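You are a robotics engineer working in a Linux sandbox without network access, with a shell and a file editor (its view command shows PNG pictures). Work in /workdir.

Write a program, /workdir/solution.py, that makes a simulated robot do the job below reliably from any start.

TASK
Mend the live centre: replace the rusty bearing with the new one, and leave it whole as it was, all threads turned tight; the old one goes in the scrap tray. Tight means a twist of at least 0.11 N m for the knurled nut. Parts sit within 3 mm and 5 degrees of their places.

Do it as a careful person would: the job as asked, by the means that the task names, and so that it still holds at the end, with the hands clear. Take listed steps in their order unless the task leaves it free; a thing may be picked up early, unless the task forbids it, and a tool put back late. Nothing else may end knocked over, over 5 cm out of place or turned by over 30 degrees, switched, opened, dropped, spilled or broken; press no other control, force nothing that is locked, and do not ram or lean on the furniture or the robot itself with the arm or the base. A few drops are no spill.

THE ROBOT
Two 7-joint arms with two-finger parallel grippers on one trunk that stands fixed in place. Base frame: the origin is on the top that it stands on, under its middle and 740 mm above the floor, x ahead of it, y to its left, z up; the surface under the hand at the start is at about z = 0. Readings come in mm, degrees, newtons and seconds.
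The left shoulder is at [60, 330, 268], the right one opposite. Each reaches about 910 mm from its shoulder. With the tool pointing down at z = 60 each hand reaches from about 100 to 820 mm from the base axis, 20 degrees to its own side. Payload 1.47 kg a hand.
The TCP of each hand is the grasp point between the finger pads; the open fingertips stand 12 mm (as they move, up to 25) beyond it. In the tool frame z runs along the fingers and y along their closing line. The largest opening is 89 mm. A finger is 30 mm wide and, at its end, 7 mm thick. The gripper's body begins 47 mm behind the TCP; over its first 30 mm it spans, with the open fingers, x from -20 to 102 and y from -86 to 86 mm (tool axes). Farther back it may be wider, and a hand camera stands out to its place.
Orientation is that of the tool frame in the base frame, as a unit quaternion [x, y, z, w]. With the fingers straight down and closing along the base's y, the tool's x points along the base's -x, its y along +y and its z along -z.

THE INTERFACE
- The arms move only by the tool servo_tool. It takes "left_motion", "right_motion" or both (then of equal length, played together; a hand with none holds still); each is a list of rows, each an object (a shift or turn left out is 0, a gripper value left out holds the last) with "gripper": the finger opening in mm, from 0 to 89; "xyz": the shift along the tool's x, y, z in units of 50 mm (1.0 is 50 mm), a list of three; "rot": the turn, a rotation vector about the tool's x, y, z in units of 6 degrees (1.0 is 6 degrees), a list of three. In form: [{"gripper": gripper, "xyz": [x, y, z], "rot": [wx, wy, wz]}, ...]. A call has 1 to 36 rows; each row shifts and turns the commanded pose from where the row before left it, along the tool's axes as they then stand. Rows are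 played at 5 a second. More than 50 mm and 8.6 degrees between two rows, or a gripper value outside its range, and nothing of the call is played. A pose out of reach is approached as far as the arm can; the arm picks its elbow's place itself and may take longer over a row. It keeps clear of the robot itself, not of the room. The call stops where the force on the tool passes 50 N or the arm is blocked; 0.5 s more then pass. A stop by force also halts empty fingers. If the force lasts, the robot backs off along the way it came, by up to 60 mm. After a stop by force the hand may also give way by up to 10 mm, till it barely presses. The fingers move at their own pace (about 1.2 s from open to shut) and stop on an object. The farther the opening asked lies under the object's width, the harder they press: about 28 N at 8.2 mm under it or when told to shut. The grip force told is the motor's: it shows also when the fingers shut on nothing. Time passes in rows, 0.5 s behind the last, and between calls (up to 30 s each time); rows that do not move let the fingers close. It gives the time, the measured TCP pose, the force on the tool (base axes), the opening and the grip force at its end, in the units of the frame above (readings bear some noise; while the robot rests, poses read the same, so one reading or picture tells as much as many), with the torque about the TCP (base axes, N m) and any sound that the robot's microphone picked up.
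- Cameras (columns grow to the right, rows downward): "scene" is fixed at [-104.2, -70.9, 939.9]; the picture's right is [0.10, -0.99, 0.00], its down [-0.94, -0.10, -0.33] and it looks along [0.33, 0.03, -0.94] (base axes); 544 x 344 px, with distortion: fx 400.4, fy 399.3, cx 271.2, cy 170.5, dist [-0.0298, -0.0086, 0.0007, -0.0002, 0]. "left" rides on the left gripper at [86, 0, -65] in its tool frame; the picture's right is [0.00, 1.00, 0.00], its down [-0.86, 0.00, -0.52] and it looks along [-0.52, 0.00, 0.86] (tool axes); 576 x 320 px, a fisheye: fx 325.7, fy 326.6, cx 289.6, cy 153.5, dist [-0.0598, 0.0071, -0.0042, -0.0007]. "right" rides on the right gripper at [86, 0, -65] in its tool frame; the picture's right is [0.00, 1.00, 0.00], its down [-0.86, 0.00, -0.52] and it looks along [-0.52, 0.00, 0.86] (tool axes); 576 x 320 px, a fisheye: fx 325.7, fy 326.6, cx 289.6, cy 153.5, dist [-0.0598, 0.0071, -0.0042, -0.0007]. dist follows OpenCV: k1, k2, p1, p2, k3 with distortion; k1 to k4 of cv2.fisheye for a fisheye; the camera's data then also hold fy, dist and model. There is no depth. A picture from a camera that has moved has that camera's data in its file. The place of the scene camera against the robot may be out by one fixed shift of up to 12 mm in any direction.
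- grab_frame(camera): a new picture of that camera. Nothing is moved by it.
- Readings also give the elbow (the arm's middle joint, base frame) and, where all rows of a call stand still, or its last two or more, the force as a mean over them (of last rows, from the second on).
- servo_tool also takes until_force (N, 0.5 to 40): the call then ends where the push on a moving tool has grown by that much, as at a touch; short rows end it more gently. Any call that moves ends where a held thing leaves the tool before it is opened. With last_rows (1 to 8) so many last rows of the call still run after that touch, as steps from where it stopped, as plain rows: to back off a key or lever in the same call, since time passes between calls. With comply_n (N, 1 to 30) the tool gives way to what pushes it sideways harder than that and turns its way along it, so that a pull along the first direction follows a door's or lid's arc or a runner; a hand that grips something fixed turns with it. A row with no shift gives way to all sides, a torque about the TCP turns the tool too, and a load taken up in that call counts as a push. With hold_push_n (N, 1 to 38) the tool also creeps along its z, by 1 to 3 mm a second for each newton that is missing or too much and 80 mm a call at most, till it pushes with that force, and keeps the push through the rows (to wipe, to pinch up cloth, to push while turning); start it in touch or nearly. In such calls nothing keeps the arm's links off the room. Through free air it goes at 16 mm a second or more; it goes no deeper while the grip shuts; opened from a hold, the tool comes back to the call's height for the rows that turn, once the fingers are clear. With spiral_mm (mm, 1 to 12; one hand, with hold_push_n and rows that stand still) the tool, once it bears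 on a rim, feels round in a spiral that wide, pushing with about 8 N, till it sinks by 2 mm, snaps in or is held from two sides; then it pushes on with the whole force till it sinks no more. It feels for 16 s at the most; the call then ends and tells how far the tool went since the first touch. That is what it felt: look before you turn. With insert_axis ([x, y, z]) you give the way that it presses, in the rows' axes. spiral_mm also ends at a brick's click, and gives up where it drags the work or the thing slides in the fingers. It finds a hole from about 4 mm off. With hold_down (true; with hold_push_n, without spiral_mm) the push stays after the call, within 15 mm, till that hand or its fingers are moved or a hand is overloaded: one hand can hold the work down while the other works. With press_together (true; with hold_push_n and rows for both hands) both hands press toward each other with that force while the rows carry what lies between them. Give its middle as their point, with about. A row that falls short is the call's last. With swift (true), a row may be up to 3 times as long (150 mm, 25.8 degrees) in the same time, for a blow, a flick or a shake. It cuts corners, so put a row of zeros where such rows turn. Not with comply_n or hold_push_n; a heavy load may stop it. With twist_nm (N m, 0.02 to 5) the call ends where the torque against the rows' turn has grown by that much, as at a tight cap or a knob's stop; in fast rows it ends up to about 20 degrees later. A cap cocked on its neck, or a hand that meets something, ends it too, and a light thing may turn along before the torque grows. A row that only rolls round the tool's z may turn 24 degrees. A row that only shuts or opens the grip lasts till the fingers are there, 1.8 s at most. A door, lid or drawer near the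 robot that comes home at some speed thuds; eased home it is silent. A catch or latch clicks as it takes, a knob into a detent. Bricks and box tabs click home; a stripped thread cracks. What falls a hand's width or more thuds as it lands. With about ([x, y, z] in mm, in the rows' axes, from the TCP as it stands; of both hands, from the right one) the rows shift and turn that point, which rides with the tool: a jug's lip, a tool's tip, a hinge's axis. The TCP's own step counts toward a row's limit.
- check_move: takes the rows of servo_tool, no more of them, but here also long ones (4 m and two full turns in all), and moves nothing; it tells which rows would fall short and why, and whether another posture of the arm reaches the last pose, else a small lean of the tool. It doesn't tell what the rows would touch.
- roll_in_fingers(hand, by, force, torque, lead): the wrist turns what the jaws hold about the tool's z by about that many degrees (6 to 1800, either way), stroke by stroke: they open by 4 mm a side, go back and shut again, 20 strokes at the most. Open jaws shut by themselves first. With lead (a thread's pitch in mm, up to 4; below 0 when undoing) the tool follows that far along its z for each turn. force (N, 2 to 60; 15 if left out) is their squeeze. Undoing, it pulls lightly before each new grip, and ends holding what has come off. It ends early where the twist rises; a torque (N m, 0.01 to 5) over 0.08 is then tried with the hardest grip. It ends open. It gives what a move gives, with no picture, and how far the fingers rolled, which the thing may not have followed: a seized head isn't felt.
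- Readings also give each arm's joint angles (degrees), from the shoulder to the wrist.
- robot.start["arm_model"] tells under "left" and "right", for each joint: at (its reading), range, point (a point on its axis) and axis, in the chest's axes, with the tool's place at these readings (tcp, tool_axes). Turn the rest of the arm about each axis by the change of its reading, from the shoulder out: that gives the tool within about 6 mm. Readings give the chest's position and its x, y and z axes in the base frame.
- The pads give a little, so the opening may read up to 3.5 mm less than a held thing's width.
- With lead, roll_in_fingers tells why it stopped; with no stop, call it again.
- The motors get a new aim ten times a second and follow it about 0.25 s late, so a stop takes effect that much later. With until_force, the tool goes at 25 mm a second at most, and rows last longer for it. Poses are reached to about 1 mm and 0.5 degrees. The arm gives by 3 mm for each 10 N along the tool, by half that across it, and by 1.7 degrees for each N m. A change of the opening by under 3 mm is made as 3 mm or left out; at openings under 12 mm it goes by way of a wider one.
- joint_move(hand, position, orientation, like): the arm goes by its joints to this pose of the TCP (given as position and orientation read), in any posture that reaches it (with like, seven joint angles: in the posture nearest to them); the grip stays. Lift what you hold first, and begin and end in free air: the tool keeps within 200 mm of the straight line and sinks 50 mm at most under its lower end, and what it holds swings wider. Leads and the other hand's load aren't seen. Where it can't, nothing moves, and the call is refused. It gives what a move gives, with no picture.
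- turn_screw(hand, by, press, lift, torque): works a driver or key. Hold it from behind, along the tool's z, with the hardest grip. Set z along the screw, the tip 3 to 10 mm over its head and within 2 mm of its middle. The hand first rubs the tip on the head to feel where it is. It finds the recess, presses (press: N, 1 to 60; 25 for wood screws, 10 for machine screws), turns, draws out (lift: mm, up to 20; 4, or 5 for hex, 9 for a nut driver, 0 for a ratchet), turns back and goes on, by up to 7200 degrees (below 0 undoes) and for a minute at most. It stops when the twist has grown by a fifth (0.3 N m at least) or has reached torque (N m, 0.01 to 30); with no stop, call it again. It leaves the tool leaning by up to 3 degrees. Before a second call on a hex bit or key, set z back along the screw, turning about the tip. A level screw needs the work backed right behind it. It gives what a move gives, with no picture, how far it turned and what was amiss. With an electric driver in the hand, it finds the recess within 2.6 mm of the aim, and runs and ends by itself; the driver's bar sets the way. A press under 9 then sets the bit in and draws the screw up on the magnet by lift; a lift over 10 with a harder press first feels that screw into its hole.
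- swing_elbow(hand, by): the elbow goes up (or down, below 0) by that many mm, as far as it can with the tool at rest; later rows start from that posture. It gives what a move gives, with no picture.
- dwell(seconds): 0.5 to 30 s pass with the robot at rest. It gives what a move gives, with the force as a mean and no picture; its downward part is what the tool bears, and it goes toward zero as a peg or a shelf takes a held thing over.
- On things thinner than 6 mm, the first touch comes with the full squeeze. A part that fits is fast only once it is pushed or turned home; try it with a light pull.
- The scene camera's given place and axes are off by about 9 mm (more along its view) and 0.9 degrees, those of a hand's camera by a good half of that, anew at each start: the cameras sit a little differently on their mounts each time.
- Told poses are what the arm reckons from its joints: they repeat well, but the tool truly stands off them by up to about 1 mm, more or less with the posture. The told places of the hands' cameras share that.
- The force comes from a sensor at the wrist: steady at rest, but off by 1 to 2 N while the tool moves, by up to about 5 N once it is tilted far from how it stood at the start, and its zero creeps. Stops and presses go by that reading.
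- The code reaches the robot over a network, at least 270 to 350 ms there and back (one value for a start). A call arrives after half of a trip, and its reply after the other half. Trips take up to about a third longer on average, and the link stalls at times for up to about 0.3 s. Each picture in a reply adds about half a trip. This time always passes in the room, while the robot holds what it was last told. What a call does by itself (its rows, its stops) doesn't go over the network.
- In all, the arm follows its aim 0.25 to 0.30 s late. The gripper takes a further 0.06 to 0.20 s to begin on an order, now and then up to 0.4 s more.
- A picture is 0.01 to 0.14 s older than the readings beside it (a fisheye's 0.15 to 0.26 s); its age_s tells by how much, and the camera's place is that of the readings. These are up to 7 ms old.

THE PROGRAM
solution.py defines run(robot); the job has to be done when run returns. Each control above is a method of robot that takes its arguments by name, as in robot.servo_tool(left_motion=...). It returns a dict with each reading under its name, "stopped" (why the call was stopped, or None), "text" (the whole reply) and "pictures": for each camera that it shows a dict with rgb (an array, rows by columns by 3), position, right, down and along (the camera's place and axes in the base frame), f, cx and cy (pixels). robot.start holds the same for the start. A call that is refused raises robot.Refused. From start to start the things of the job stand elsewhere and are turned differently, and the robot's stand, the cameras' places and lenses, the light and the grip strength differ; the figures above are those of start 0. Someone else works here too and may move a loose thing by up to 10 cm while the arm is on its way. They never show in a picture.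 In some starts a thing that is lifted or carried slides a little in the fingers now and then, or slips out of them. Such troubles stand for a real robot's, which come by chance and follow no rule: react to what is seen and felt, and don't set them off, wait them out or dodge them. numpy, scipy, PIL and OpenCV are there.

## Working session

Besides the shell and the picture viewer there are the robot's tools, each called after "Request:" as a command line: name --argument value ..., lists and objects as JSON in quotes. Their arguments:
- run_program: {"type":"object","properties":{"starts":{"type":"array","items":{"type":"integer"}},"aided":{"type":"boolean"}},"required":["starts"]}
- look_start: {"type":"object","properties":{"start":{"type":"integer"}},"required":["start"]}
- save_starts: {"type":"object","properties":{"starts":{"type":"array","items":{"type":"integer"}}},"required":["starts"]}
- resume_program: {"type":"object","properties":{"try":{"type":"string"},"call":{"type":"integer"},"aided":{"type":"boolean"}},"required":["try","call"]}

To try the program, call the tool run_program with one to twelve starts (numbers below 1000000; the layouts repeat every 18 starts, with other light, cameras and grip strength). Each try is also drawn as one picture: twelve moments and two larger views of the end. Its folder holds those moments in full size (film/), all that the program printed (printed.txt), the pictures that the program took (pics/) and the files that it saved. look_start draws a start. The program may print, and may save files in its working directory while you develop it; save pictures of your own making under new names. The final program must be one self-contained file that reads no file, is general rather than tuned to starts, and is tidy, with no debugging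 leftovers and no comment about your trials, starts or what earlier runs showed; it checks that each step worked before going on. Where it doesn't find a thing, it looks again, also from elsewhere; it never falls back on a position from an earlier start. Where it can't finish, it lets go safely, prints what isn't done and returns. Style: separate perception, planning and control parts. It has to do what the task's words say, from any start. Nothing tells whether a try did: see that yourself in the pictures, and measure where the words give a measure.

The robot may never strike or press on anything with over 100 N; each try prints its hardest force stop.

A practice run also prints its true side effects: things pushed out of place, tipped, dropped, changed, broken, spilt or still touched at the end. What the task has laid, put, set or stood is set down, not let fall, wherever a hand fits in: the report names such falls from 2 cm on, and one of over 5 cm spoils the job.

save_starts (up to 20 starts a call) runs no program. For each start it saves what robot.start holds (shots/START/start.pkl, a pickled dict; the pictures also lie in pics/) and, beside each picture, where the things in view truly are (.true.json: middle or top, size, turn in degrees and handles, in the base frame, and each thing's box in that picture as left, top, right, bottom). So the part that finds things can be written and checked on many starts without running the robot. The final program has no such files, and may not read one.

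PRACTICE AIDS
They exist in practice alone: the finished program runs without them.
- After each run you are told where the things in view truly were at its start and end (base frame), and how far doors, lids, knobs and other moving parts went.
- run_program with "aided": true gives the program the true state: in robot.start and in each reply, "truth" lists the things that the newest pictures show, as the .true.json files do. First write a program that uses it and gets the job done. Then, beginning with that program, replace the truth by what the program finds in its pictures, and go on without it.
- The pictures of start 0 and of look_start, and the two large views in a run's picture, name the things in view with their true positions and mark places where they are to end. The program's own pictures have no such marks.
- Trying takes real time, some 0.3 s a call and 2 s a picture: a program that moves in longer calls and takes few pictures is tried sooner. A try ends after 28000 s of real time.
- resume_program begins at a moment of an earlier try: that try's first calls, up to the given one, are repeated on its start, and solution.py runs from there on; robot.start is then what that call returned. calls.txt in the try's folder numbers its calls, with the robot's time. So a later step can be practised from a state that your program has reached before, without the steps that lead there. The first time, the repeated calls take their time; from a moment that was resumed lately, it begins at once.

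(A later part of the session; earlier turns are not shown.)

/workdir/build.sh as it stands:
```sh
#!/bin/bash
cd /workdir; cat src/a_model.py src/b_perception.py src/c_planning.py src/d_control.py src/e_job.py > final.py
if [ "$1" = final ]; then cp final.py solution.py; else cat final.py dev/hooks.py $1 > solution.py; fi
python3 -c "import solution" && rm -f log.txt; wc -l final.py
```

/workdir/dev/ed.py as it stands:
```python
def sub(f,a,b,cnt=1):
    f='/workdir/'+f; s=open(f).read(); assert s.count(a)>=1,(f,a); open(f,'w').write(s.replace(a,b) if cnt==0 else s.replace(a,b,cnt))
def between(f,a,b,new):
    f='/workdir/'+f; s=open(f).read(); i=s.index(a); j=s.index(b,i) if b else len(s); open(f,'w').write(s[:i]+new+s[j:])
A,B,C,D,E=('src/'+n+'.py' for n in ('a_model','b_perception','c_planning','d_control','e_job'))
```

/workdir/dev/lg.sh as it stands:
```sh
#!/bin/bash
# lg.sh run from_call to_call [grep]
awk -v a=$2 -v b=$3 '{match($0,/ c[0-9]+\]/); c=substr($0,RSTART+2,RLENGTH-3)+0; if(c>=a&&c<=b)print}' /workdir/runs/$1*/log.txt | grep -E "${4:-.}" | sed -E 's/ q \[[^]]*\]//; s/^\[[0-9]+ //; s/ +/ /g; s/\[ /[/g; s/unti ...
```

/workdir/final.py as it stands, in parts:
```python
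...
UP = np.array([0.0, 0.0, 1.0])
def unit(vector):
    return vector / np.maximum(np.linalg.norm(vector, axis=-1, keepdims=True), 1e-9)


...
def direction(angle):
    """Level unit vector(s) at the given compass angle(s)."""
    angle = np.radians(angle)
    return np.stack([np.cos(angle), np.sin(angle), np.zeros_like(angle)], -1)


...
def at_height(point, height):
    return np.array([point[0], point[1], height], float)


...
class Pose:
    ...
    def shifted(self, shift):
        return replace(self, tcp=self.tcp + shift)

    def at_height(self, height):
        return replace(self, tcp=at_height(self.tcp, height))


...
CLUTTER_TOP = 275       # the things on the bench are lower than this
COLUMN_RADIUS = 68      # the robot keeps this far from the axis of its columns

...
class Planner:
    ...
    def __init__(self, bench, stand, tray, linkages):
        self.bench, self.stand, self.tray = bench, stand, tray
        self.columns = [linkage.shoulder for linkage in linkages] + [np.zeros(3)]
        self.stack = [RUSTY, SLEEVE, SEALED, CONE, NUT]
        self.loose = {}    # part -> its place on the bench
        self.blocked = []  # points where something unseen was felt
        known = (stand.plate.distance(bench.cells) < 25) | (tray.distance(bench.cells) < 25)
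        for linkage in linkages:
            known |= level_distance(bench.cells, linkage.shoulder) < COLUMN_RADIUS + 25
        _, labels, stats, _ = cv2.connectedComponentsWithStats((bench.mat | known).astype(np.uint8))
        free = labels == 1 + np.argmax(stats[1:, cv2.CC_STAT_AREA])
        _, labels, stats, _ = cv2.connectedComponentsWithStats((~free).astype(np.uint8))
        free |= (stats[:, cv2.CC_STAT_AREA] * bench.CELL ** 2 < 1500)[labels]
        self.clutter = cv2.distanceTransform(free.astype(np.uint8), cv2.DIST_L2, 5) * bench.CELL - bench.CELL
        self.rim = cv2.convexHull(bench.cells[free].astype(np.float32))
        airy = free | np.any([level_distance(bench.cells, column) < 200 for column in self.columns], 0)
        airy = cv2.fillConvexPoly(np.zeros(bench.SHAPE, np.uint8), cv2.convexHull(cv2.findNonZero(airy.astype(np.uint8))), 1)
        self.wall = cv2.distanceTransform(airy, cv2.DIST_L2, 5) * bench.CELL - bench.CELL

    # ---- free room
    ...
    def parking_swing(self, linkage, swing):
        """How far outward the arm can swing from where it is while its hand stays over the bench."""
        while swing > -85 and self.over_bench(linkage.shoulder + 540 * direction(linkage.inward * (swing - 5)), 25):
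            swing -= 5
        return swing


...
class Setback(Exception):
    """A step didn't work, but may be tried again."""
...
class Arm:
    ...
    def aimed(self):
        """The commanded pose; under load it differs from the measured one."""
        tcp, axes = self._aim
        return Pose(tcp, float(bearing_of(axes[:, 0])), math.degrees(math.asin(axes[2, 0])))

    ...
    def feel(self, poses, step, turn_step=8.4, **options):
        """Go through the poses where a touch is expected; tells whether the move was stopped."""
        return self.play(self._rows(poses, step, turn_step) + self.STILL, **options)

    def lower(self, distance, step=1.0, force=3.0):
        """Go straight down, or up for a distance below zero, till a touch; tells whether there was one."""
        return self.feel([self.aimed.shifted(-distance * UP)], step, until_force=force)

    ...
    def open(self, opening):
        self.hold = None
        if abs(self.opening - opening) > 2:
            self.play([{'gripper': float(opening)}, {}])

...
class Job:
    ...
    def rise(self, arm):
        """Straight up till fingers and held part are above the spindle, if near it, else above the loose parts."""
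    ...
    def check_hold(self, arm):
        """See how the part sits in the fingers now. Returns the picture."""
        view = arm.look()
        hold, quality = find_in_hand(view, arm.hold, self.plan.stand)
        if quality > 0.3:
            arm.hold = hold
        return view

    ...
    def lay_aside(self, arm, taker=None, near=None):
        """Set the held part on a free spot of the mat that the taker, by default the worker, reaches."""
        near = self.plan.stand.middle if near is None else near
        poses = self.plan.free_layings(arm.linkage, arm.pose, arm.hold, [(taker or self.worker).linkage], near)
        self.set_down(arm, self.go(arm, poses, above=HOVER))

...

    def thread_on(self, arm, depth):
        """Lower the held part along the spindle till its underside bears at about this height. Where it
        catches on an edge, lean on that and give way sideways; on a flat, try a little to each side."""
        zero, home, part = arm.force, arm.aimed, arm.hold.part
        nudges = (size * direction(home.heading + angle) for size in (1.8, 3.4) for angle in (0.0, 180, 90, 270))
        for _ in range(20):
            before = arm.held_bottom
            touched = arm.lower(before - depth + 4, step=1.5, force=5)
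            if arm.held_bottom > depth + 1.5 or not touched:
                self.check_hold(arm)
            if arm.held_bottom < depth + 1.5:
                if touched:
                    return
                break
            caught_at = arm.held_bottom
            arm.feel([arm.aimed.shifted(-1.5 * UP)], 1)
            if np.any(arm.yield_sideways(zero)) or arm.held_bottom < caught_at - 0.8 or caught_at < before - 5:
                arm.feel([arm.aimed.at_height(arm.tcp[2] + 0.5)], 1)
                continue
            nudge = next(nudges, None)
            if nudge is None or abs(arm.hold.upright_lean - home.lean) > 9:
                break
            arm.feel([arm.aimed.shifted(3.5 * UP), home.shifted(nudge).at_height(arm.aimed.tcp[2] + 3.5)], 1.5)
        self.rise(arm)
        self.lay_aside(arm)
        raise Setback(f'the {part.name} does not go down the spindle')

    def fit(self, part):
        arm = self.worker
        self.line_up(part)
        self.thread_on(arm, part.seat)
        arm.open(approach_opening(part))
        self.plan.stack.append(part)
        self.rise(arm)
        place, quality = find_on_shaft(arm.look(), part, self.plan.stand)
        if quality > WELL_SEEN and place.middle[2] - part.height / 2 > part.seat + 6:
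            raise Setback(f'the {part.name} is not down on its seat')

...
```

```bash
cd /workdir && cat > /tmp/e1.py <<'EOF'
exec(open('/workdir/dev/ed.py').read())
sub(C,"""        self.wall = cv2.distanceTransform(airy, cv2.DIST_L2, 5) * bench.CELL - bench.CELL
""","""        self.wall = cv2.distanceTransform(airy, cv2.DIST_L2, 5) * bench.CELL - WALL_MARGIN
""")
sub(C,"""COLUMN_RADIUS = 68 ""","""WALL_MARGIN = 45        # a wall may stand this far inside the rim of the mat as it is seen
COLUMN_RADIUS = 68 """)
sub(C,"linkage.shoulder + 540 * direction(linkage.inward * (swing - 5)), 25)","linkage.shoulder + 570 * direction(linkage.inward * (swing - 5)), WALL_MARGIN + 15)")
between(E,"    def thread_on(self","    def fit(self, part)",'''    def thread_on(self, arm, depth):
        """Lower the held part along the spindle till its underside bears at about this height. Where it
        catches on an edge, lean on that and step the way it pushes; on a flat, try a little to each side."""
        zero, home, part = arm.force, arm.aimed, arm.hold.part
        nudges = (size * direction(home.heading + angle) for size in (1.8, 3.4) for angle in (0.0, 180, 90, 270))
        for _ in range(24):
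            touched = arm.lower(arm.held_bottom - depth + 4, step=1.25)
            if arm.held_bottom > depth + 1.5 or not touched:
                self.check_hold(arm)
            if touched and arm.held_bottom < depth + 1.5:
                return
            if arm.held_bottom < depth + 1.5 or abs(arm.hold.upright_lean - home.lean) > 9:
                break
            arm.feel([arm.aimed.shifted(-1.2 * UP)], 1)
            push = arm.force - zero
            if np.hypot(*push[:2]) > 0.6:
                arm.feel([arm.aimed.shifted(0.8 * unit(push * (1, 1, 0))).at_height(arm.tcp[2] + 0.6)], 1)
            elif push[2] > 1.5:
                nudge = next(nudges, None)
                if nudge is None:
                    break
                arm.feel([arm.aimed.shifted(3.5 * UP), home.shifted(nudge).at_height(arm.aimed.tcp[2] + 3.5)], 1.5)
        self.rise(arm)
        self.lay_aside(arm)
        raise Setback(f'the {part.name} does not go down the spindle')

''')
EOF
python3 /tmp/e1.py && ./build.sh; ls runs; cat runs/018_start11/printed.txt
```

```text
1848 final.py
002_start1
003_start0
004_start0
005_start18
006_start18
007_start18
008_start18
009_start18
010_start18
011_start18
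012_start1
012_start11
012_start2
013_start10
013_start11
014_start10
014_start11
015_start11
016_start5
017_start0
017_start5
018_start0
018_start11
018_start2
018_start6
019_start6
[598 c273] Trying to take off the brass sleeve: the brass sleeve slipped out of the fingers.
[780 c362] Trying to fit the brass sleeve: the fingers shut to 12 mm, not on the brass sleeve.
[809 c378] Trying to fit the brass sleeve: the brass sleeve slipped out of the fingers.
[947 c445] Trying to fit the sealed bearing: the sealed bearing slipped out of the fingers.
[1446 c668] The nut was turned tight with 0.24 N m.
[1454 c673] The live centre is mended and the rusty bearing lies in the scrap tray.
```

```bash
cd /workdir && cat src/b_perception.py
```

```text
# ======================================================================================
# Perception: pictures of the hand cameras in, places of things out
# ======================================================================================

def ramp(value, zero, one):
    return np.clip((value - zero) / (one - zero), 0, 1)


class Camera:
    """What is learnt about one hand camera: the colour of the mat in it, and how it sits on its
    mount (a shift and a turn in its own axes)."""

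    def __init__(self):
        self.mat_colour = np.array([-0.32, 0.01, 4.7])
        self.mount = np.zeros(6)


class View:
    """One fisheye picture with its colour classes and edges."""

    def __init__(self, picture, camera, tcp, axes, opening, hold=None):
        self.camera, self.tcp, self.axes = camera, tcp, axes
        self.told_place = np.array(picture['position'], float)
        self.told_axes = Rotation.from_matrix(np.array([picture[k] for k in ('right', 'down', 'along')]).T).as_matrix()
        self.focal = np.array([picture['f'], picture['fy']])
        self.centre = np.array([picture['cx'], picture['cy']])
        self.distortion = np.array(picture['dist'], float)
        rgb = np.asarray(picture['rgb'], np.float32)
        self.colours = self._classify(rgb)
        self.tones = cv2.GaussianBlur(np.sqrt(rgb / 255 + 0.01), (0, 0), 0.6)
        across, along = (cv2.Sobel(self.tones, cv2.CV_32F, *order) / 8 for order in ((1, 0), (0, 1)))
        tensor = np.dstack([(a * b).sum(-1) for a, b in ((across, across), (across, along), (along, along))])
        self.edge_tensor = cv2.GaussianBlur(tensor, (0, 0), 0.7)
        self.everywhere = np.pad(np.ones(np.subtract(rgb.shape[:2], 6), np.float32), 3)
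        self.beyond_hand = self.everywhere * self._not_hand(opening, hold)

    def _classify(self, rgb):
        """Colour classes from 0 to 1. The mat gives the white balance and the brightness."""
        logs = np.log(cv2.GaussianBlur(rgb, (0, 0), 0.8) + 4)
        tints = np.dstack([logs[..., 0] - logs[..., 1], logs[..., 2] - logs[..., 1], logs[..., 1]])
        teal = (np.abs(tints - self.camera.mat_colour) < (0.16, 0.16, 0.9)).all(-1)
        if teal.mean() > 0.1:
            self.camera.mat_colour = np.median(tints[teal], 0)
        red, blue, light = np.moveaxis(tints - self.camera.mat_colour + (-0.32, 0.01, 0), -1, 0).astype(np.float32)
        neutral = ramp(red, -0.22, -0.14) * ramp(red, 0.3, 0.2) * ramp(np.abs(blue), 0.3, 0.2)
        return {
            'mat': ramp(np.abs(red + 0.32), 0.14, 0.1) * ramp(np.abs(blue - 0.01), 0.09, 0.06) * ramp(light, -1.2, -1),
            'red': ramp(red, 0.5, 0.7) * ramp(blue, -0.35, -0.2),
            'rust': ramp(red + 0.35 * blue, 0.1, 0.25) * ramp(blue, -0.2, -0.35),
            'brass': ramp(red + 0.35 * blue, 0.25, 0.1) * ramp(blue, -0.3, -0.5),
            'blue': ramp(blue, 0.15, 0.3) * ramp(red, 0.15, 0),
            'steel': neutral * ramp(light, -0.6, -0.3),
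            'grey': neutral * ramp(light, 0.3, 0.1),
            'black': neutral * ramp(light, -0.2, -0.45),
        }

    def _not_hand(self, opening, hold):
        """Zero where the fingers, or what they hold, hide the room."""
        tip, inner = finger_reach(opening) + 3, opening / 2 - 3
        bodies = [[(x, side * (inner + y), z) for x in (-19, 19) for y, z in ((0, tip), (14, tip), (0, -30), (45, -30))]
                  for side in (-1, 1)]
        if hold:
            bodies.append(1.15 * hold.part.outline.points @ axes_along(hold.place.axis).T + hold.place.middle)
        mask = np.ones(self.tones.shape[:2], np.uint8)
        for body in bodies:
            pixels = self.project(np.array(body, float) @ self.axes.T + self.tcp)
            cv2.fillConvexPoly(mask, cv2.convexHull(np.round(pixels).astype(np.int32)), 0)
        return mask

    def pose(self, mount=None):
        mount = self.camera.mount if mount is None else mount
        return self.told_place + self.told_axes @ mount[:3], self.told_axes @ turn_matrix(mount[3:])

    @property
    def eye(self):
        return self.pose()[0]

    def project(self, points, mount=None):
        eye, axes = self.pose(mount)
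        local = (points - eye) @ axes
        off_axis = np.hypot(local[..., 0], local[..., 1]) + 1e-9
        angle = np.minimum(np.arctan2(off_axis, local[..., 2]), 1.4)
        bent = angle * np.polyval([*self.distortion[::-1], 1], angle ** 2)
        return local[..., :2] * (bent / off_axis)[..., None] * self.focal + self.centre

    def on_level(self, pixels, height):
        """Where the rays through these pixels meet the level at this height."""
        eye, axes = self.pose()
        bent = (pixels - self.centre) / self.focal
        size = angle = np.linalg.norm(bent, axis=-1, keepdims=True)
        for _ in range(6):
            angle = size / np.polyval([*self.distortion[::-1], 1], angle ** 2)
        rays = np.concatenate([unit(bent) * np.sin(angle), np.cos(angle)], -1) @ axes.T
        return eye + rays * (height - eye[2]) / np.minimum(rays[..., 2:], -1e-3)

    def pixels_per_mm(self, point):
        return self.focal[0] / np.linalg.norm(point - self.eye, axis=-1)

    @staticmethod
    def sample(image, pixels, interpolation=cv2.INTER_LINEAR):
        """The values of an image at an array of pixels of any shape; zero outside."""
        flat = pixels.reshape(-1, 2).astype(np.float32)
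        block = np.pad(flat, ((0, 1024 - len(flat) % 1024), (0, 0))).reshape(-1, 1024, 2)
        values = cv2.remap(image, block, None, interpolation)
        return values.reshape(-1, *image.shape[2:])[:len(flat)].reshape(pixels.shape[:-1] + image.shape[2:])

    def trace(self, outline, shifts=np.zeros(3), held=False):
        """Pixels and pixel normals of an outline, which of its points are in view and which are sure."""
        points = outline.points + shifts[..., None, :]
        pixels = self.project(points)
        tangents = unit(self.project(points + 0.1 * outline.tangents) - pixels)
        facing = np.einsum('...mk,mfk->...mf', unit(self.eye - points), outline.normals) > 0.12
        shown = self.sample(self.everywhere if held else self.beyond_hand, pixels) > 0.99
        return pixels, tangents[..., ::-1] * (1, -1), shown & facing.any(-1), shown & (facing & (outline.sure | held)).any(-1)

    def edge_strength(self, pixels, normals):
        """From 0 to 1: how clearly an edge with these normals runs through these pixels."""
        xx, xy, yy = np.moveaxis(self.sample(self.edge_tensor, pixels), -1, 0)
        across = xx * normals[..., 0] ** 2 + 2 * xy * normals[..., 0] * normals[..., 1] + yy * normals[..., 1] ** 2
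        excess = np.maximum(np.sqrt(np.abs(across)) - np.sqrt(np.abs(xx + yy - across)), 0)
        return excess / (excess + 0.025)

    def nearest_edges(self, pixels, normals, span):
        """For each pixel the offset along its normal to the best edge within the span, and a weight."""
        offsets = np.arange(-span - 1, span + 1.01, 0.5)
        tones = self.sample(self.tones, pixels[:, None] + offsets[:, None] * normals[:, None], cv2.INTER_CUBIC)
        slope, offsets = np.linalg.norm(tones[:, 2:] - tones[:, :-2], axis=-1), offsets[2:-2]
        before, middle, after = slope[:, :-2], slope[:, 1:-1], slope[:, 2:]
        peaks = middle * ((middle >= after) & (middle > before))
        best = np.arange(len(pixels)), np.argmax(peaks * np.exp(-1.1 * (offsets / span) ** 2), 1)
        bend = np.minimum(before[best] - 2 * middle[best] + after[best], -1e-9)
        return offsets[best[1]] + np.clip((before[best] - after[best]) / (4 * bend), -0.25, 0.25), ramp(peaks[best], 0.008, 0.03)


# ---- fitting outlines to edges --------------------------------------------------------

def grid(*ranges):
    """All combinations of the values in the ranges, one to a row."""
    return np.stack(np.meshgrid(*ranges, indexing='ij'), -1).reshape(-1, len(ranges)).astype(float)


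def around(span, step):
    count = round(span / step)
    return np.arange(-count, count + 1) * step


def outline_scores(view, outline, shifts, held=False):
    """How well the outline lies on edges, for each of many shifts."""
    pixels, normals, shown, sure = view.trace(outline, shifts, held)
    weights = 0.25 * shown + 0.75 * sure
    return (weights * view.edge_strength(pixels, normals)).sum(-1) / (weights.sum(-1) + 4)


def fit_edges(layout, start, expected, spread, spans=(3, 2, 1.5, 1.5), held=False):
    """Fit parameters so that outlines lie on the edges of pictures.

    layout(parameters) gives a list of (view, outline, mount or None); `expected` and `spread` are
    the prior. Returns the parameters and the share of the sure points that found an edge."""
    def misses(parameters):
        return np.concatenate([((view.project(outline.points, mount) - edge) * normal).sum(-1)
                               for (view, outline, mount), (edge, normal, _, _) in zip(layout(parameters), matches)])

    parameters, spread = np.array(start, float), np.array(spread, float)
    view, outline, _ = layout(parameters)[0]
    blur = 0.4 + 0.25 * view.pixels_per_mm(outline.points.mean(0))  # the rims are rounded
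    for span in spans:
        matches = []
        for view, outline, mount in layout(parameters):
            _, normals, shown, sure = view.trace(outline, held=held)
            pixels = view.project(outline.points, mount)
            offsets, weights = view.nearest_edges(pixels, normals, max(span, 2.2 * blur))
            matches.append((pixels + offsets[:, None] * normals, normals, weights * (0.5 * shown + 0.5 * sure), sure))
        weights, sure = (np.concatenate([match[k] for match in matches]) for k in (2, 3))
        miss = misses(parameters)
        slopes = np.stack([(misses(parameters + step) - miss) / 0.02 for step in 0.02 * np.eye(len(parameters))], 1)
        for scale in (span, span / 2, span / 4):
            trust = weights / (1 + (miss / max(scale, 0.7 * blur)) ** 2)
            step = np.linalg.solve(slopes.T @ (slopes * trust[:, None]) + np.diag(spread ** -2),
                                   (expected - parameters) / spread ** 2 - slopes.T @ (trust * miss))
            parameters, miss = parameters + step, miss + slopes @ step
    return parameters, float((weights * ramp(np.abs(miss), 2 * blur, blur))[sure].sum() / (sure.sum() + 2))


# ---- the stand and the stack on it ----------------------------------------------------

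@dataclass(frozen=True)
class Stand:
    """The place of the spindle's axis and the turn of its plate."""
    middle: np.ndarray
    angle: float

    @property
    def plate(self):
        return Rectangle(self.middle, self.angle, PLATE_SIZE)

    def hides(self, stack, eye, points):
        """Whether the stand, or a part on it, lies between the eye and each point."""
        heights = np.arange(PLATE_TOP + 0.5, 120, 1.0)
        radii = np.zeros_like(heights)
        for radius, bottom, top in STAND_SOLIDS:
            radii = np.maximum(radii, radius * ((heights > bottom) & (heights < top)))
        for part in stack:
            wall = np.array([corner[:2] for corner in part.profile if corner[0] > 0.5 * part.radius][::-1])
            own = heights - part.seat - part.height / 2
            radii = np.maximum(radii, np.interp(own, wall[:, 1], wall[:, 0]) * (np.abs(own) < part.height / 2))
        share = (heights - points[:, 2:]) / (eye[2] - points[:, 2:])
        rays = points[:, None] + share[..., None] * (eye - points)[:, None]
        return ((heights > points[:, 2:] + 0.4) & (level_distance(rays, self.middle) < radii - 0.3)).any(1)

    def outline(self, stack, eye):
        """What shows of the stand and its stack from this eye, about the foot of the spindle."""
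        def disc(radius, top, count):
            return Outline.of_profile([(0, top, 'any'), (radius, top, None)], count)

        turn = turn_matrix(UP * self.angle)
        pieces = [disc(BOLT_RADIUS, BOLT_TOP, 12).moved(turn @ (x * BOLTS[0], y * BOLTS[1], 0))
                  for x in (-1, 1) for y in (-1, 1)]
        pieces += [disc(radius, top, 24) for radius, _, top in STAND_SOLIDS[:2]]
        pieces += [part.outline.moved(part.seated(np.zeros(2)).middle) for part in stack]
        whole = Outline.join(pieces)
        return whole.only(~self.hides(stack, eye, whole.points + at_height(self.middle, 0)))


def align_stand(view, stand, stack, span):
    """Find the stand near the given one in one picture. Returns it with the quality of the fit;
    the height of its middle tells how far the picture's heights are out."""
    step = 1.6 / view.pixels_per_mm(at_height(stand.middle, 50))
    for shifts, turns in ((grid(around(span, step), around(span, step), [0]), [0]),
                          (grid(*[around(2 * step, step)] * 2, around(span / 2, 2 * step)), around(min(span, 12), 1.5))):
        trials = [replace(stand, angle=stand.angle + turn) for turn in turns]
        scores = np.array([outline_scores(view, trial.outline(stack, view.eye), stand.middle + shifts) for trial in trials])
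        turn, shift = np.unravel_index(np.argmax(scores), scores.shape)
        stand = Stand(stand.middle + shifts[shift], trials[turn].angle)
    outline, start = stand.outline(stack, view.eye), np.r_[stand.middle, 0]
    found, quality = fit_edges(lambda p: [(view, outline.moved(p[:3], turn_matrix(UP * p[3])), None)],
                               start, start * (1, 1, 0, 1), (span, span, span / 2, span / 2))
    return Stand(found[:3], stand.angle + found[3]), quality


def calibrate(camera, sightings, stack):
    """Fit the camera's mount and the stand together, from (view, stand as that view shows it) pairs."""
    stand = Stand(at_height(np.mean([seen.middle for _, seen in sightings], 0), 0),
                  float(np.median([seen.angle for _, seen in sightings])))
    spread = np.array([4, 4, 4, 0.6, 0.6, 0.6, 20, 20, 5])
    expected = np.r_[np.zeros(6), stand.middle[:2], 0]
    outlines = [stand.outline(stack, view.eye) for view, _ in sightings]
    targets = [view.project(outline.moved(seen.middle, turn_matrix(UP * (seen.angle - stand.angle))).points)
               for (view, seen), outline in zip(sightings, outlines)]

    def layout(p):
        return [(view, outline.moved(at_height(p[6:], 0), turn_matrix(UP * p[8])), p[:6])
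                for (view, _), outline in zip(sightings, outlines)]

    def misses(p):
        return np.concatenate([(view.project(outline.points, mount) - target).ravel() / 3
                               for (view, outline, mount), target in zip(layout(p), targets)] + [(p - expected) / spread])

    rough = least_squares(misses, expected, loss='soft_l1').x
    found, quality = fit_edges(layout, rough, expected, spread)
    camera.mount = found[:6]
    return Stand(at_height(found[6:], 0), stand.angle + found[8]), quality


# ---- the bench from above -------------------------------------------------------------

class BenchMap:
    """A plan of the bench, gathered from pictures: where bare mat was seen, and how things look."""
    CELL, CORNER, SHAPE = 4.0, np.array([-300.0, -1100.0]), (320, 550)

    def __init__(self):
        self.cells = self.CORNER + self.CELL * grid(*map(np.arange, self.SHAPE)).reshape(*self.SHAPE, 2)
        self.mat = np.zeros(self.SHAPE, bool)

    def rectify(self, view, colour, height):
        """A colour class of a picture laid on the level at this height, and where it is known."""
        points = np.dstack([self.cells, np.full(self.SHAPE, height)])
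        pixels = view.project(points)
        known = view.sample(view.beyond_hand, pixels) * (level_distance(points, view.eye) < 1.7 * view.eye[2])
        return view.sample(view.colours[colour], pixels) * known, known

    def add(self, view):
        seen = (self.rectify(view, 'mat', 0)[0] > 0.5).astype(np.uint8)
        self.mat |= cv2.morphologyEx(seen, cv2.MORPH_OPEN, np.ones((3, 3), np.uint8)) > 0

    def lookup(self, layer, points):
        index = (np.asarray(points)[..., :2] - self.CORNER) / self.CELL
        return View.sample(layer.astype(np.float32, copy=False), index[..., ::-1])

    def find_rectangle(self, views, colour, height, size, near=None):
        """The best rectangle of this colour and size with mat around it, and a score up to 1."""
        def evidence(name, level):
            amount, known = np.sum([self.rectify(view, name, level) for view in views], 0)
            return amount / np.maximum(known, 1e-3), np.minimum(known, 1)

        (inside, known), (mat, _) = evidence(colour, height), evidence('mat', height / 2)
        filling, border = (known * (2 * inside - 1)).astype(np.float32), (known * (mat - inside)).astype(np.float32)
        allowed = True if near is None else level_distance(self.cells, near) < 260
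        offsets = grid(*[around(112, self.CELL)] * 2).reshape(57, 57, 2)
        best = None, -1.0
        for angle in np.arange(0.0, 180, 5):
            distance = Rectangle(np.zeros(2), angle, size).distance(offsets)
            core, band = distance < 0, (distance > 4) & (distance < 24)
            scores = allowed * (cv2.filter2D(filling, -1, core / core.sum()) + cv2.filter2D(border, -1, band / band.sum())) / 2
            cell = np.unravel_index(np.argmax(scores), self.SHAPE)
            if scores[cell] > best[1]:
                best = Rectangle(at_height(self.cells[cell], 0), angle, size), float(scores[cell])
        return best


# ---- loose parts ----------------------------------------------------------------------

UPRIGHT_SPREAD, TUMBLED_SPREAD = (5, 5, 0.5, 0.1, 0.1, 0.1), (5, 5, 2, 15, 15, 15)


def colour_scores(view, part, middles, axes):
    """How much of the part's skin shows the part's colour, for each of many middles."""
    points = middles[..., None, :] + part.skin @ axes.T
    pixels = view.project(points)
    facing = (unit(view.eye - points) * (part.skin_normals @ axes.T)).sum(-1)
    weights = ramp(facing, 0.15, 0.4) * view.sample(view.beyond_hand, pixels)
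    return (weights * view.sample(view.colours[part.colour], pixels)).sum(-1) / (weights.sum(-1) + 0.5)


def surround_scores(view, part, middles, axes, plate):
    """How much bare floor shows round the part, for each of many middles; what is out of view counts half."""
    pixels = view.project(middles[..., None, :] + part.outline.points[::2] @ axes.T)
    outward = direction(np.arange(18) * 20.0)[:, :2]
    ring = np.take_along_axis(pixels, np.argmax(pixels @ outward.T, -2)[..., None], -2)
    ring = ring + outward * (2.5 + 3 * view.pixels_per_mm(middles))[..., None, None]
    floor = np.where(plate.distance(view.on_level(ring, PLATE_TOP)) < 3, 1 - view.sample(view.colours[part.colour], ring),
                     np.maximum(view.sample(view.colours['mat'], ring), view.sample(view.colours['red'], ring)))
    shown = view.sample(view.beyond_hand, ring)
    return (shown * floor + 0.5 * (1 - shown)).mean(-1)


def rough_places(view, part, trials, count, held=False, plate=None):
    """The best few of many trial places, given as (middles, axis) pairs, no two of them alike."""
    ranked = []
    for middles, axis in trials:
        axes = axes_along(axis)
        scores = np.ones(len(middles)) if held else colour_scores(view, part, middles, axes)
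        keep = np.argsort(-scores)[:min(4000, (scores > 0.3).sum())]
        if len(keep):
            middles, scores = middles[keep], scores[keep]
            scores *= outline_scores(view, part.outline.moved(np.zeros(3), axes), middles, held)
            if plate:
                scores *= surround_scores(view, part, middles, axes, plate) ** 2
            ranked += [(scores[i], Place(middles[i], axis)) for i in np.argsort(-scores)[:200]]
    chosen = []
    for _, place in sorted(ranked, key=lambda entry: -entry[0]):
        if all(np.linalg.norm(place.middle - other.middle) > 4 or place.axis @ other.axis < 0.9 for other in chosen):
            chosen.append(place)
            if len(chosen) == count:
                break
    return chosen


def fit_place(views, part, start, spread, stand, expected=None, frame=np.eye(3), held=False):
    """Fit a part's place to the edges in the pictures. `spread` is how far it may be from the expected
    place: along the axes of `frame`, then about them. Returns the place and its share of edges found."""
    expected = expected or start
    base = axes_along(start.axis)
    outlines = [part.outline.only(~stand.hides([], view.eye, part.outline.moved(start.middle, base).points)) for view in views]

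    def placed(p):
        return start.middle + frame @ p[:3], turn_matrix(frame @ p[3:]) @ base

    prior = np.r_[(expected.middle - start.middle) @ frame, np.degrees(np.cross(start.axis, expected.axis)) @ frame]
    found, edges = fit_edges(lambda p: [(view, outline.moved(*placed(p)), None) for view, outline in zip(views, outlines)],
                             np.zeros(6), prior, spread, held=held)
    middle, axes = placed(found)
    return Place(middle, axes[:, 2]), edges


def fit_lying(views, part, start, spread, stand):
    """Fit a loose part. The quality, up to 1, asks for its colour, its edges and bare floor round it."""
    place, edges = fit_place(views, part, start, spread, stand)
    axes = axes_along(place.axis)
    colour = np.mean([colour_scores(view, part, place.middle, axes) for view in views])
    surround = np.mean([surround_scores(view, part, place.middle, axes, stand.plate) for view in views])
    return place, float(ramp(colour, 0.15, 0.5) * (ramp(edges, 0.1, 0.9) + ramp(surround, 0.55, 0.97)) / 2)


def best_of(fits):
    return max(fits, key=lambda fit: fit[1], default=(None, 0.0))


def resting_axes(part):
    """The ways a part can lie other than upright: leaning on something, on its side or upside down."""
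    tilts = (25, 55, 90) if part.reversible else (20, 90, 120)
    axes = [math.cos(math.radians(tilt)) * UP + math.sin(math.radians(tilt)) * direction(angle)
            for tilt in tilts for angle in np.arange(0.0, 180 if tilt == 90 and part.reversible else 360, 30 if tilt < 40 else 18)]
    return axes + ([] if part.reversible else [-UP])


def find_lying(view, part, floors, stand, stack, axes=(UP,)):
    """Look for a loose part in one picture. `floors` lists (height, test) for the levels it may lie on;
    the test tells which points belong to that level."""
    colour = cv2.blur(view.colours[part.colour] * view.beyond_hand, (3, 3))
    reach = 2 * round(part.radius * view.pixels_per_mm(at_height(view.tcp, 0))) + 1
    rows, columns = np.nonzero(cv2.dilate(colour, np.ones((reach, reach), np.uint8))[::2, ::2] > 0.5)
    trials = []
    for height, contains in floors if len(rows) else []:
        pixels = 2.0 * np.c_[columns, rows]
        points = view.on_level(pixels, height + part.height / 2)
        keep = contains(points) & (level_distance(points, view.eye) < 1.8 * view.eye[2])
        pixels = pixels[keep][~stand.hides(stack, view.eye, points[keep])]
        trials += [(view.on_level(pixels, height + part.depth(axis)), axis) for axis in axes if len(pixels)]
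    spread, count = (UPRIGHT_SPREAD, 3) if len(axes) == 1 else (TUMBLED_SPREAD, 8)
    return best_of(fit_lying([view], part, place, spread, stand) for place in rough_places(view, part, trials, count, plate=stand.plate))


def find_on_shaft(view, part, stand):
    """Look for a part anywhere along the spindle, from its seat to the very tip."""
    heights = np.arange(part.seat, TIP_TOP + 1, 0.8) + part.height / 2
    middles = at_height(stand.middle, 0) + grid(around(1, 1), around(1, 1), heights)
    fits = [fit_place([view], part, place, (0.3, 0.3, 3, 1, 1, 0.1), stand) for place in rough_places(view, part, [(middles, UP)], 3)]
    return best_of((place, edges * float(ramp(colour_scores(view, part, place.middle, axes_along(place.axis)), 0.15, 0.5)))
                   for place, edges in fits)


def sight_in_hand(view, hold, stand, shifts, turns, spread):
    """The best fit of the held part, in the tool frame, among shifts and turns from where it was last seen."""
    last = hold.sight or hold.place
    expected = Place(view.tcp + view.axes @ last.middle, view.axes @ last.axis)
    trials = [(expected.middle + shifts @ view.axes.T, turn_matrix(view.axes[:, 1] * turn) @ expected.axis) for turn in turns]
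    fits = [fit_place([view], hold.part, start, spread, stand, expected, view.axes, held=True)
            for start in [expected] + rough_places(view, hold.part, trials, 2, held=True)]
    place, quality = fits[0] if fits[0][1] > best_of(fits)[1] - 0.05 else best_of(fits)
    return Place((place.middle - view.tcp) @ view.axes, place.axis @ view.axes), quality


def learn_hold(view, hold, stand):
    """Note how a part that has just been grasped looks, while it still rests where it lay."""
    sight, quality = sight_in_hand(view, hold, stand, grid(around(2.5, 0.5), around(1.5, 0.5), [0]), [0], (2, 1, 0.02, 0.02, 1, 0.02))
    return replace(hold, sight=sight), quality


def find_in_hand(view, hold, stand):
    """Measure how far the held part has slid, or turned about the closing line, since it was last seen."""
    slides, turns = np.arange(-4, 16, 0.7), around(21, 7)
    sight, quality = sight_in_hand(view, hold, stand, grid([0], [0], slides), turns, (0.02, 0.3, 3, 0.02, 1, 0.02))
    other, other_quality = sight_in_hand(view, hold, stand, grid(around(8, 0.8), [0], slides), turns, (3, 0.3, 3, 0.02, 5, 0.02))
    if other_quality > quality + 0.2:
        sight, quality = other, other_quality
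    last = hold.sight or hold.place
    shift, turn = (sight.middle - last.middle) * (1, 0, 1), np.degrees(np.cross(last.axis, sight.axis)) * (0, 1, 0)
    if np.linalg.norm(shift) < 0.8 and abs(turn[1]) < 3:
        return hold, quality
    return Hold(hold.part, Place(hold.place.middle + shift, turn_matrix(turn * (abs(turn[1]) >= 3)) @ hold.place.axis), sight), quality
```

```bash
cd /workdir && dev/lg.sh 018_start11 262 285; echo ......; dev/lg.sh 018_start11 352 395
```

```text
c262] r 2 [258.7 182.3 28.4] h50 l-10.0 F [0.5 -0.2 0.4] Tz 0.0 op 50.7 
c263] r 4 [257.8 182.2 82.6] h50 l-9.8 F [0.5 -0.2 0.3] Tz -0.01 op 50.7 
c264] = find_lying v29 sealed bearing -> (P[258.1 183.6 5.3]t0@-78 1.00) TRUE[259.0, 183.0, 6.0]t0
c264] > attempt take off the brass sleeve .
c264] > lift_off brass sleeve
c265] r 2 [257.9 182.3 82.4] h50 l-9.8 F [0.5 -0.1 0.2] Tz -0.01 op 40.1 
c267] r 20 [173.1 291.4 154.8] h-5 l-9.8 F [0.2 0.1 0.1] Tz 0.01 op 40.1 
c268] = find_on_shaft v30 brass sleeve -> (P[173.9 290.3 68.8]t1@-28 0.84) TRUE[175.0, 290.0, 69.0]t0
c269] r 3 [173.2 290.2 155.4] h-6 l-10.1 F [0.2 -0.1 0.2] Tz 0.0 op 40.1 
c270] r 19 {'uf': 6} [173.6 290.2 90.5] h-6 l-10.2 F [0.3 0.1 0.3] Tz 0.01 op 40.1 
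c271] r 3 [173.6 290.3 90.7] h-6 l-10.2 F [0.3 0.2 0.5] Tz 0.01 op 24.1 
c272] = learn_hold v31 -> (H[4.4 0. 21.7]u-10.0s[3.6 0.4 21.7]u-9.1 0.80) TRUE[175.0, 290.0, 69.0]t0inhand[5.2 0.1 21.1]
c273] r 17 {'uf': 14} [174. 290.2 106.3] h-6 l-10.2 F [-0.1 -1.7 0.3] Tz -0.02 op 15.0 STOP6 held thing left 
c273] !! Trying to take off the brass sleeve: the brass sleeve slipped out of the fingers.
c274] r 2 [174. 290.2 106.3] h-6 l-10.2 F [0.1 0. 0.2] Tz 0.0 op 39.4 
c275] r 4 [173.9 289.8 145. ] h-6 l-10.2 F [0.2 0.2 0.2] Tz 0.01 op 39.4 
c275] > find brass sleeve
c276] r 2 [174. 289.8 144.8] h-6 l-10.2 F [0.3 0.3 0.3] Tz 0.01 op 88.4 
c278] r 18 [199.1 290.7 165.2] h0 l-0.1 F [0.3 0.1 0. ] Tz 0.0 op 88.4 
c279] = find_on_shaft v32 brass sleeve -> (P[173.9 290.2 69.4]t1@-35 0.78) TRUE[175.0, 290.0, 69.0]t0
c279] > lift_off brass sleeve
c280] r 2 [199.1 290.7 165.1] h0 l-0.1 F [0.2 0.1 0. ] Tz 0.0 op 39.4 
c282] r 16 [173.3 290.7 155.9] h-5 l-9.8 F [0.1 0.1 0.4] Tz 0.01 op 39.4 
c283] = find_on_shaft v33 brass sleeve -> (P[173.9 290.1 68.9]t1@-33 0.84) TRUE[175.0, 290.0, 69.0]t0
c284] r 3 [173.4 290.7 156. ] h-5 l-9.8 F [0.2 0.1 0.3] Tz 0.01 op 39.4 
c285] r 19 {'uf': 6} [174.2 290.6 90.1] h-5 l-9.8 F [0.2 0.2 0.3] Tz 0.01 op 39.4 
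......
c352] r 4 [177.8 289.2 143.5] h-5 l-9.8 F [0.5 0. 0.2] Tz 0.0 op 48.3 
c353] = find_on_shaft v51 new bearing -> (P[174.9 289.5 56.6]t0@13 0.82) TRUE[175.0, 290.0, 56.0]t0
c353] > attempt fit the brass sleeve .
c353] > line_up brass sleeve
c353] > pick brass sleeve right
c354] r 2 [177.8 289.2 143.3] h-5 l-9.8 F [0.4 0.1 0.2] Tz 0.0 op 40.5 
c356] r 20 [305.5 -22.4 87.2] h-30 l-10.1 F [0.4 0. 0. ] Tz 0.01 op 40.5 
c357] = find_lying v52 brass sleeve -> (P[305.7 -22.3 6.6]t0@-19 1.00) TRUE[307.0, -22.0, 7.0]t0
c358] r 4 [306.1 -22.2 47.5] h-30 l-10.0 F [0.5 0.2 0.1] Tz 0.01 op 40.5 
c359] r 3 [305.1 -21.7 47.5] h-30 l-10.0 F [0.3 0. 0.2] Tz 0.0 op 40.5 
c360] r 10 {'uf': 5} [304.7 -21.9 29.2] h-30 l-10.0 F [0.2 0.1 0.4] Tz 0.01 op 40.5 
c361] r 3 [304.7 -21.9 29.2] h-30 l-10.0 F [0.2 0.1 0.4] Tz 0.0 op 12.2 
c362] r 2 [304.8 -21.9 29.2] h-30 l-10.0 F [0.2 0.2 0.4] Tz 0.01 op 40.5 
c362] !! Trying to fit the brass sleeve: the fingers shut to 12 mm, not on the brass sleeve.
c363] r 4 [304.9 -22.4 83.2] h-30 l-10.1 F [0.4 0. 0.1] Tz 0.0 op 40.5 
c363] > line_up brass sleeve
c363] > pick brass sleeve right
c365] r 18 [305. -21.7 88.6] h-30 l-10.0 F [0.3 0.2 0. ] Tz 0.0 op 40.5 
c366] = find_lying v53 brass sleeve -> (None 0.00) TRUE[389.0, 16.0, 7.0]t0
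c366] = find_lying v53 brass sleeve -> (P[387.9 15.9 6.6]t0@-108 0.96) TRUE[389.0, 16.0, 7.0]t0
c368] r 16 [387.2 16.3 88.9] h-50 l-10.2 F [0.3 0.1 -0.2] Tz 0.0 op 40.5 
c369] = find_lying v54 brass sleeve -> (P[387.6 16. 6.7]t0@-23 1.00) TRUE[389.0, 16.0, 7.0]t0
c370] r 4 [387. 16.4 48. ] h-50 l-10.1 F [0.3 0.2 0.1] Tz 0.01 op 40.5 
c371] r 10 {'uf': 5} [387.4 16.8 29. ] h-50 l-10.1 F [0.4 0.3 0.1] Tz 0.01 op 40.5 
c372] r 3 [387.4 16.8 29. ] h-50 l-10.1 F [0.4 0.3 0.2] Tz 0.01 op 23.1 
c373] = learn_hold v55 -> (H[4.7 0. 21.8]u-10.1s[4.3 1.3 21.8]u-10.0 0.86) TRUE[389.0, 15.0, 7.0]t0inhand[6.2 -0.1 21.2]
c374] r 18 {'uf': 20} [387. 17.1 89. ] h-50 l-10.1 F [0.3 0.2 -0.4] Tz 0.01 op 23.1 
c375] r 3 [386.9 17.1 89. ] h-50 l-10.1 F [0.4 0.2 -0.3] Tz 0.0 op 23.1 
c376] = find_in_hand v56 -> (H[4.7 0. 21.8]u-10.1s[4.3 1.3 21.8]u-10.0 0.89) TRUE[388.0, 16.0, 67.0]t0inhand[5.4 -0.2 21.4]
c378] r 34 [340.8 34.7 149.8] h-44 l-10.0 F [0.3 0.3 0.3] Tz 0.0 op 12.2 STOP9 held thing left ['heard: thud']
c378] !! Trying to fit the brass sleeve: the brass sleeve slipped out of the fingers.
c379] r 2 [340.6 34.7 149.5] h-44 l-10.1 F [0.4 0.2 0.1] Tz 0.01 op 40.5 
c379] > line_up brass sleeve
c379] > find brass sleeve
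c380] r 2 [340.5 34.8 149.5] h-44 l-10.1 F [0.5 0.3 0. ] Tz 0.01 op 88.7 
c382] r 19 [366.8 9.5 199.9] h-60 l-0.3 F [0.4 0.1 -0.1] Tz -0.01 op 88.7 
c383] = find_lying v57 brass sleeve -> (P[421.7 -35.7 7. ]t0@80 0.47) TRUE[423.0, -36.0, 12.0]t90
c383] = find_lying v57 brass sleeve -> (P[423.1 -36.5 11.8]t98@128 0.70) TRUE[423.0, -36.0, 12.0]t90
c385] r 17 [398.7 -61.9 149.5] h-60 l0.1 F [0.2 0.2 -0.2] Tz -0.01 op 88.7 
c386] = find_lying v58 brass sleeve -> (P[422.1 -35.6 7. ]t0@-73 0.80) TRUE[423.0, -36.0, 12.0]t90
c386] = find_lying v58 brass sleeve -> (P[421.6 -34.6 10.5]t89@127 0.98) TRUE[423.0, -36.0, 12.0]t90
c388] r 22 [396.6 -34.6 150.3] h40 l-0.4 F [0.3 0.2 0. ] Tz 0.0 op 88.7 
c389] = find_lying v59 brass sleeve -> (P[423.1 -36.3 7. ]t0@39 0.71) TRUE[423.0, -36.0, 12.0]t90
c389] = find_lying v59 brass sleeve -> (P[422.6 -34.3 11.6]t88@127 0.96) TRUE[423.0, -36.0, 12.0]t90
c389] = inspect brass sleeve -> (P[422. -35. 11.3]t89@126 0.97) TRUE[423.0, -36.0, 12.0]t90
c389] > pick brass sleeve right
c390] r 2 [396.6 -34.5 150.2] h40 l-0.4 F [0.5 0.2 -0.1] Tz -0.01 op 40.1 
c392] r 23 [420.4 -32.8 88. ] h126 l-9.9 F [0.8 0.1 0. ] Tz -0.02 op 40.1 
c394] r 3 [421.4 -33.9 57.4] h126 l-9.9 F [0.7 0. -0.3] Tz -0.01 op 40.1 
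c395] r 14 {'uf': 5} [421.3 -34.4 28. ] h126 l-9.9 F [0.6 0.3 0.1] Tz -0.02 op 40.1 
```

```bash
cd /workdir && dev/lg.sh 018_start11 396 432 | grep -v "find_in_hand" ; echo ......; dev/lg.sh 018_start11 433 675 '>|!!|= ' | grep -v "find_in_hand" | head -60
```

```text
c396] r 3 [421.3 -34.3 28.2] h126 l-9.9 F [0.7 0.3 0.2] Tz -0.02 op 23.5 
c397] = learn_hold v61 -> (H[0. 0. 17.6]u81.9s[-0.5 -0.9 17.6]u80.6 0.91) TRUE[422.0, -36.0, 12.0]t90inhand[1. -0.5 16.3]
c398] r 18 {'uf': 20} [421.9 -34. 89.8] h126 l-9.9 F [0.7 0.1 -0.5] Tz -0.02 op 23.5 
c399] r 3 [421.8 -34.1 89.7] h126 l-9.9 F [0.8 0.1 -0.5] Tz -0.02 op 23.5 
c400] > lay_aside right
c402] r 28 [354. -43.6 80.2] h40 l59.9 F [0.1 2.7 -2.1] Tz -0.27 op 23.5 
c402] > set_down right [354.2 -43.5 19.7]h40l60
c404] r 13 {'uf': 5} [354. -44.1 29.6] h40 l59.9 F [0.1 2.6 -2. ] Tz -0.26 op 23.5 
c405] r 18 {'uf': 3.0} [354. -44.1 25.6] h40 l60.0 F [0.3 2.8 -1.5] Tz -0.26 op 23.5 STOP6 force on the to 
c407] r 2 [353.9 -43.9 25.5] h40 l60.0 F [0.1 2.8 -1.9] Tz -0.27 op 40.5 
c408] r 4 [354.2 -44.1 83.7] h40 l60.0 F [0. 2.6 -1.9] Tz -0.27 op 40.5 
c408] > find brass sleeve
c409] r 2 [354.3 -44. 83.5] h40 l60.0 F [0.1 2.5 -1.7] Tz -0.26 op 88.4 
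c411] r 21 [390.3 -8.9 200.4] h40 l0.2 F [0.6 0.6 0.1] Tz 0.0 op 88.4 
c412] = find_lying v65 brass sleeve -> (P[356.4 -42.8 6.9]t0@-162 1.00) TRUE[358.0, -43.0, 7.0]t0
c414] r 17 [356.2 -42.4 150. ] h40 l-0.3 F [0.6 0.6 0.1] Tz 0.0 op 88.4 
c415] = find_lying v66 brass sleeve -> (P[356.4 -42.4 6.8]t0@2 1.00) TRUE[358.0, -43.0, 7.0]t0
c415] = inspect brass sleeve -> (P[356.4 -42.4 6.8]t0@2 1.00) TRUE[358.0, -43.0, 7.0]t0
c415] > pick brass sleeve right
c416] r 2 [356.3 -42.2 150.1] h40 l-0.3 F [0.8 0.6 0.2] Tz 0.0 op 40.1 
c418] r 17 [355.6 -42.9 89.3] h40 l-10.0 F [0.9 0.2 0.3] Tz -0.01 op 40.1 
c419] = find_lying v67 brass sleeve -> (P[356.7 -42.6 6.7]t0@-157 0.99) TRUE[358.0, -43.0, 7.0]t0
c420] r 4 [356.3 -42.9 47.9] h40 l-10.0 F [0.8 0.1 0.5] Tz -0.01 op 40.1 
c421] r 10 {'uf': 5} [356.5 -43. 28.8] h40 l-10.0 F [0.9 0.2 0.4] Tz -0.01 op 40.1 
c422] r 3 [356.6 -43. 28.9] h40 l-10.0 F [0.9 0. 0.7] Tz -0.01 op 23.1 
c423] = learn_hold v68 -> (H[4.3 -0. 21.7]u-10.0s[3.6 -0.7 21.7]u-9.8 0.82) TRUE[357.0, -42.0, 7.0]t0inhand[4.7 -0.5 21.4]
c424] r 18 {'uf': 20} [356.1 -43.6 88.7] h40 l-10.0 F [1.2 0. 0. ] Tz -0.02 op 23.1 
c425] r 3 [356.1 -43.6 88.7] h40 l-10.0 F [1.2 0. 0.1] Tz -0.02 op 23.1 
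c428] r 36 [173.4 290.9 148.9] h-5 l-9.8 F [0.7 0.2 0.1] Tz 0.01 op 23.1 
c429] r 3 [173.4 290.7 148.9] h-6 l-9.9 F [0.9 0.1 0.1] Tz 0.01 op 23.1 
c430] = align_stand v70 -> ([173.8 290.2 -0.3]a90.0 0.90)
c431] r 3 [173.6 290.8 145.6] h-6 l-9.9 F [0.9 0.3 0.1] Tz 0.01 op 23.1 
c431] > thread_on right 62
c432] r 36 {'uf': 5} [173.9 290.3 91.1] h-6 l-9.9 F [1.1 0.2 1.4] Tz 0.02 op 23.1 
......
c436] = find_on_shaft v71 brass sleeve -> (P[173.8 290.1 68.6]t1@-52 0.87) TRUE[175.0, 290.0, 69.0]t0
c436] > attempt fit the sealed bearing .
c436] > line_up sealed bearing
c436] > pick sealed bearing right
c440] = find_lying v72 sealed bearing -> (P[257.9 183.4 5.4]t0@-90 1.00) TRUE[259.0, 183.0, 6.0]t0
c444] = learn_hold v73 -> (H[4.3 0. 22.6]u-9.8s[4.3 -0.8 22.6]u-9.8 0.87) TRUE[258.0, 184.0, 6.0]t0inhand[4.7 -0.1 22.1]
c445] !! Trying to fit the sealed bearing: the sealed bearing slipped out of the fingers.
c447] > line_up sealed bearing
c447] > find sealed bearing
c451] = find_lying v74 sealed bearing -> (P[258.6 183.5 5.4]t0@-80 1.00) TRUE[260.0, 183.0, 6.0]t0
c454] = find_lying v75 sealed bearing -> (P[258.5 183.4 5.4]t0@-105 1.00) TRUE[260.0, 183.0, 6.0]t0
c454] = inspect sealed bearing -> (P[258.5 183.4 5.4]t0@-105 1.00) TRUE[260.0, 183.0, 6.0]t0
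c454] > pick sealed bearing right
c458] = find_lying v76 sealed bearing -> (P[258.4 183.2 5.4]t0@-9 1.00) TRUE[260.0, 183.0, 6.0]t0
c462] = learn_hold v77 -> (H[4.7 -0. 22.2]u-10.1s[5.1 -1.2 22.3]u-9.9 0.87) TRUE[259.0, 184.0, 6.0]t0inhand[5.5 -0.1 21.6]
c468] = align_stand v79 -> ([173.9 289.8 -0.8]a89.5 0.87)
c469] > thread_on right 76
c473] = find_on_shaft v80 sealed bearing -> (P[173.8 290.1 81.3]t1@29 0.93) TRUE[175.0, 290.0, 82.0]t0
c473] > attempt fit the steel cone .
c473] > line_up steel cone
c473] > pick steel cone right
c477] = find_lying v81 steel cone -> (P[-6.2 171. 23.7]t0@-6 1.00) TRUE[-5.0, 171.0, 24.0]t0
c481] = learn_hold v82 -> (H[2.3 -0. 4.9]u-10.2s[2.1 0.1 4.9]u-9.6 0.92) TRUE[-5.0, 171.0, 24.0]t0inhand[3.3 0. 4.6]
c492] = align_stand v84 -> ([173.8 290.2 -0.3]a90.0 0.88)
c495] > thread_on right 51
c505] = find_on_shaft v86 steel cone -> (P[174.7 290.3 74.9]t0@-33 0.95) TRUE[175.0, 290.0, 74.0]t0
c505] > attempt screw the knurled nut tight .
c505] > line_up knurled nut
c505] > pick knurled nut right
c509] = find_lying v87 knurled nut -> (P[89.1 159.1 7.9]t0@-168 0.86) TRUE[91.0, 159.0, 8.0]t0
c513] = learn_hold v88 -> (H[4.5 -0. 20.9]u-9.9s[4.9 -0.4 20.9]u-10.6 0.91) TRUE[90.0, 160.0, 8.0]t0inhand[5.7 -0.4 20.9]
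c519] = align_stand v90 -> ([174. 290.1 -0.2]a90.0 0.95)
c520] > thread_on right 108.70
c522] > run_down right 10.00
c522] = nut_window -> (-30.39 39.61)
c539] = nut_is_caught -> True
c652] = nut_window -> (-30.43 39.57)
c663] = tighten -> 0.24
c668] = find_on_shaft v91 knurled nut -> (P[174.3 290.3 107.8]t1@-136 0.85) TRUE[175.0, 290.0, 107.0]t0
c668] = nut_rise -> 0.78
c668] !! The nut was turned tight with 0.24 N m.
c668] > attempt see that the rusty bearing lies in the tray .
c669] > find_tray right
c672] = find_rectangle red -> ([204. 84. 0.]a145.0 0.67)
c673] = find_lying v93 rusty bearing -> (P[202.7 88.7 6. ]t0@33 0.99) TRUE[205.0, 89.0, 10.0]t0
c673] !! The live centre is mended and the rusty bearing lies in the scrap tray.
c673] > withdraw
```

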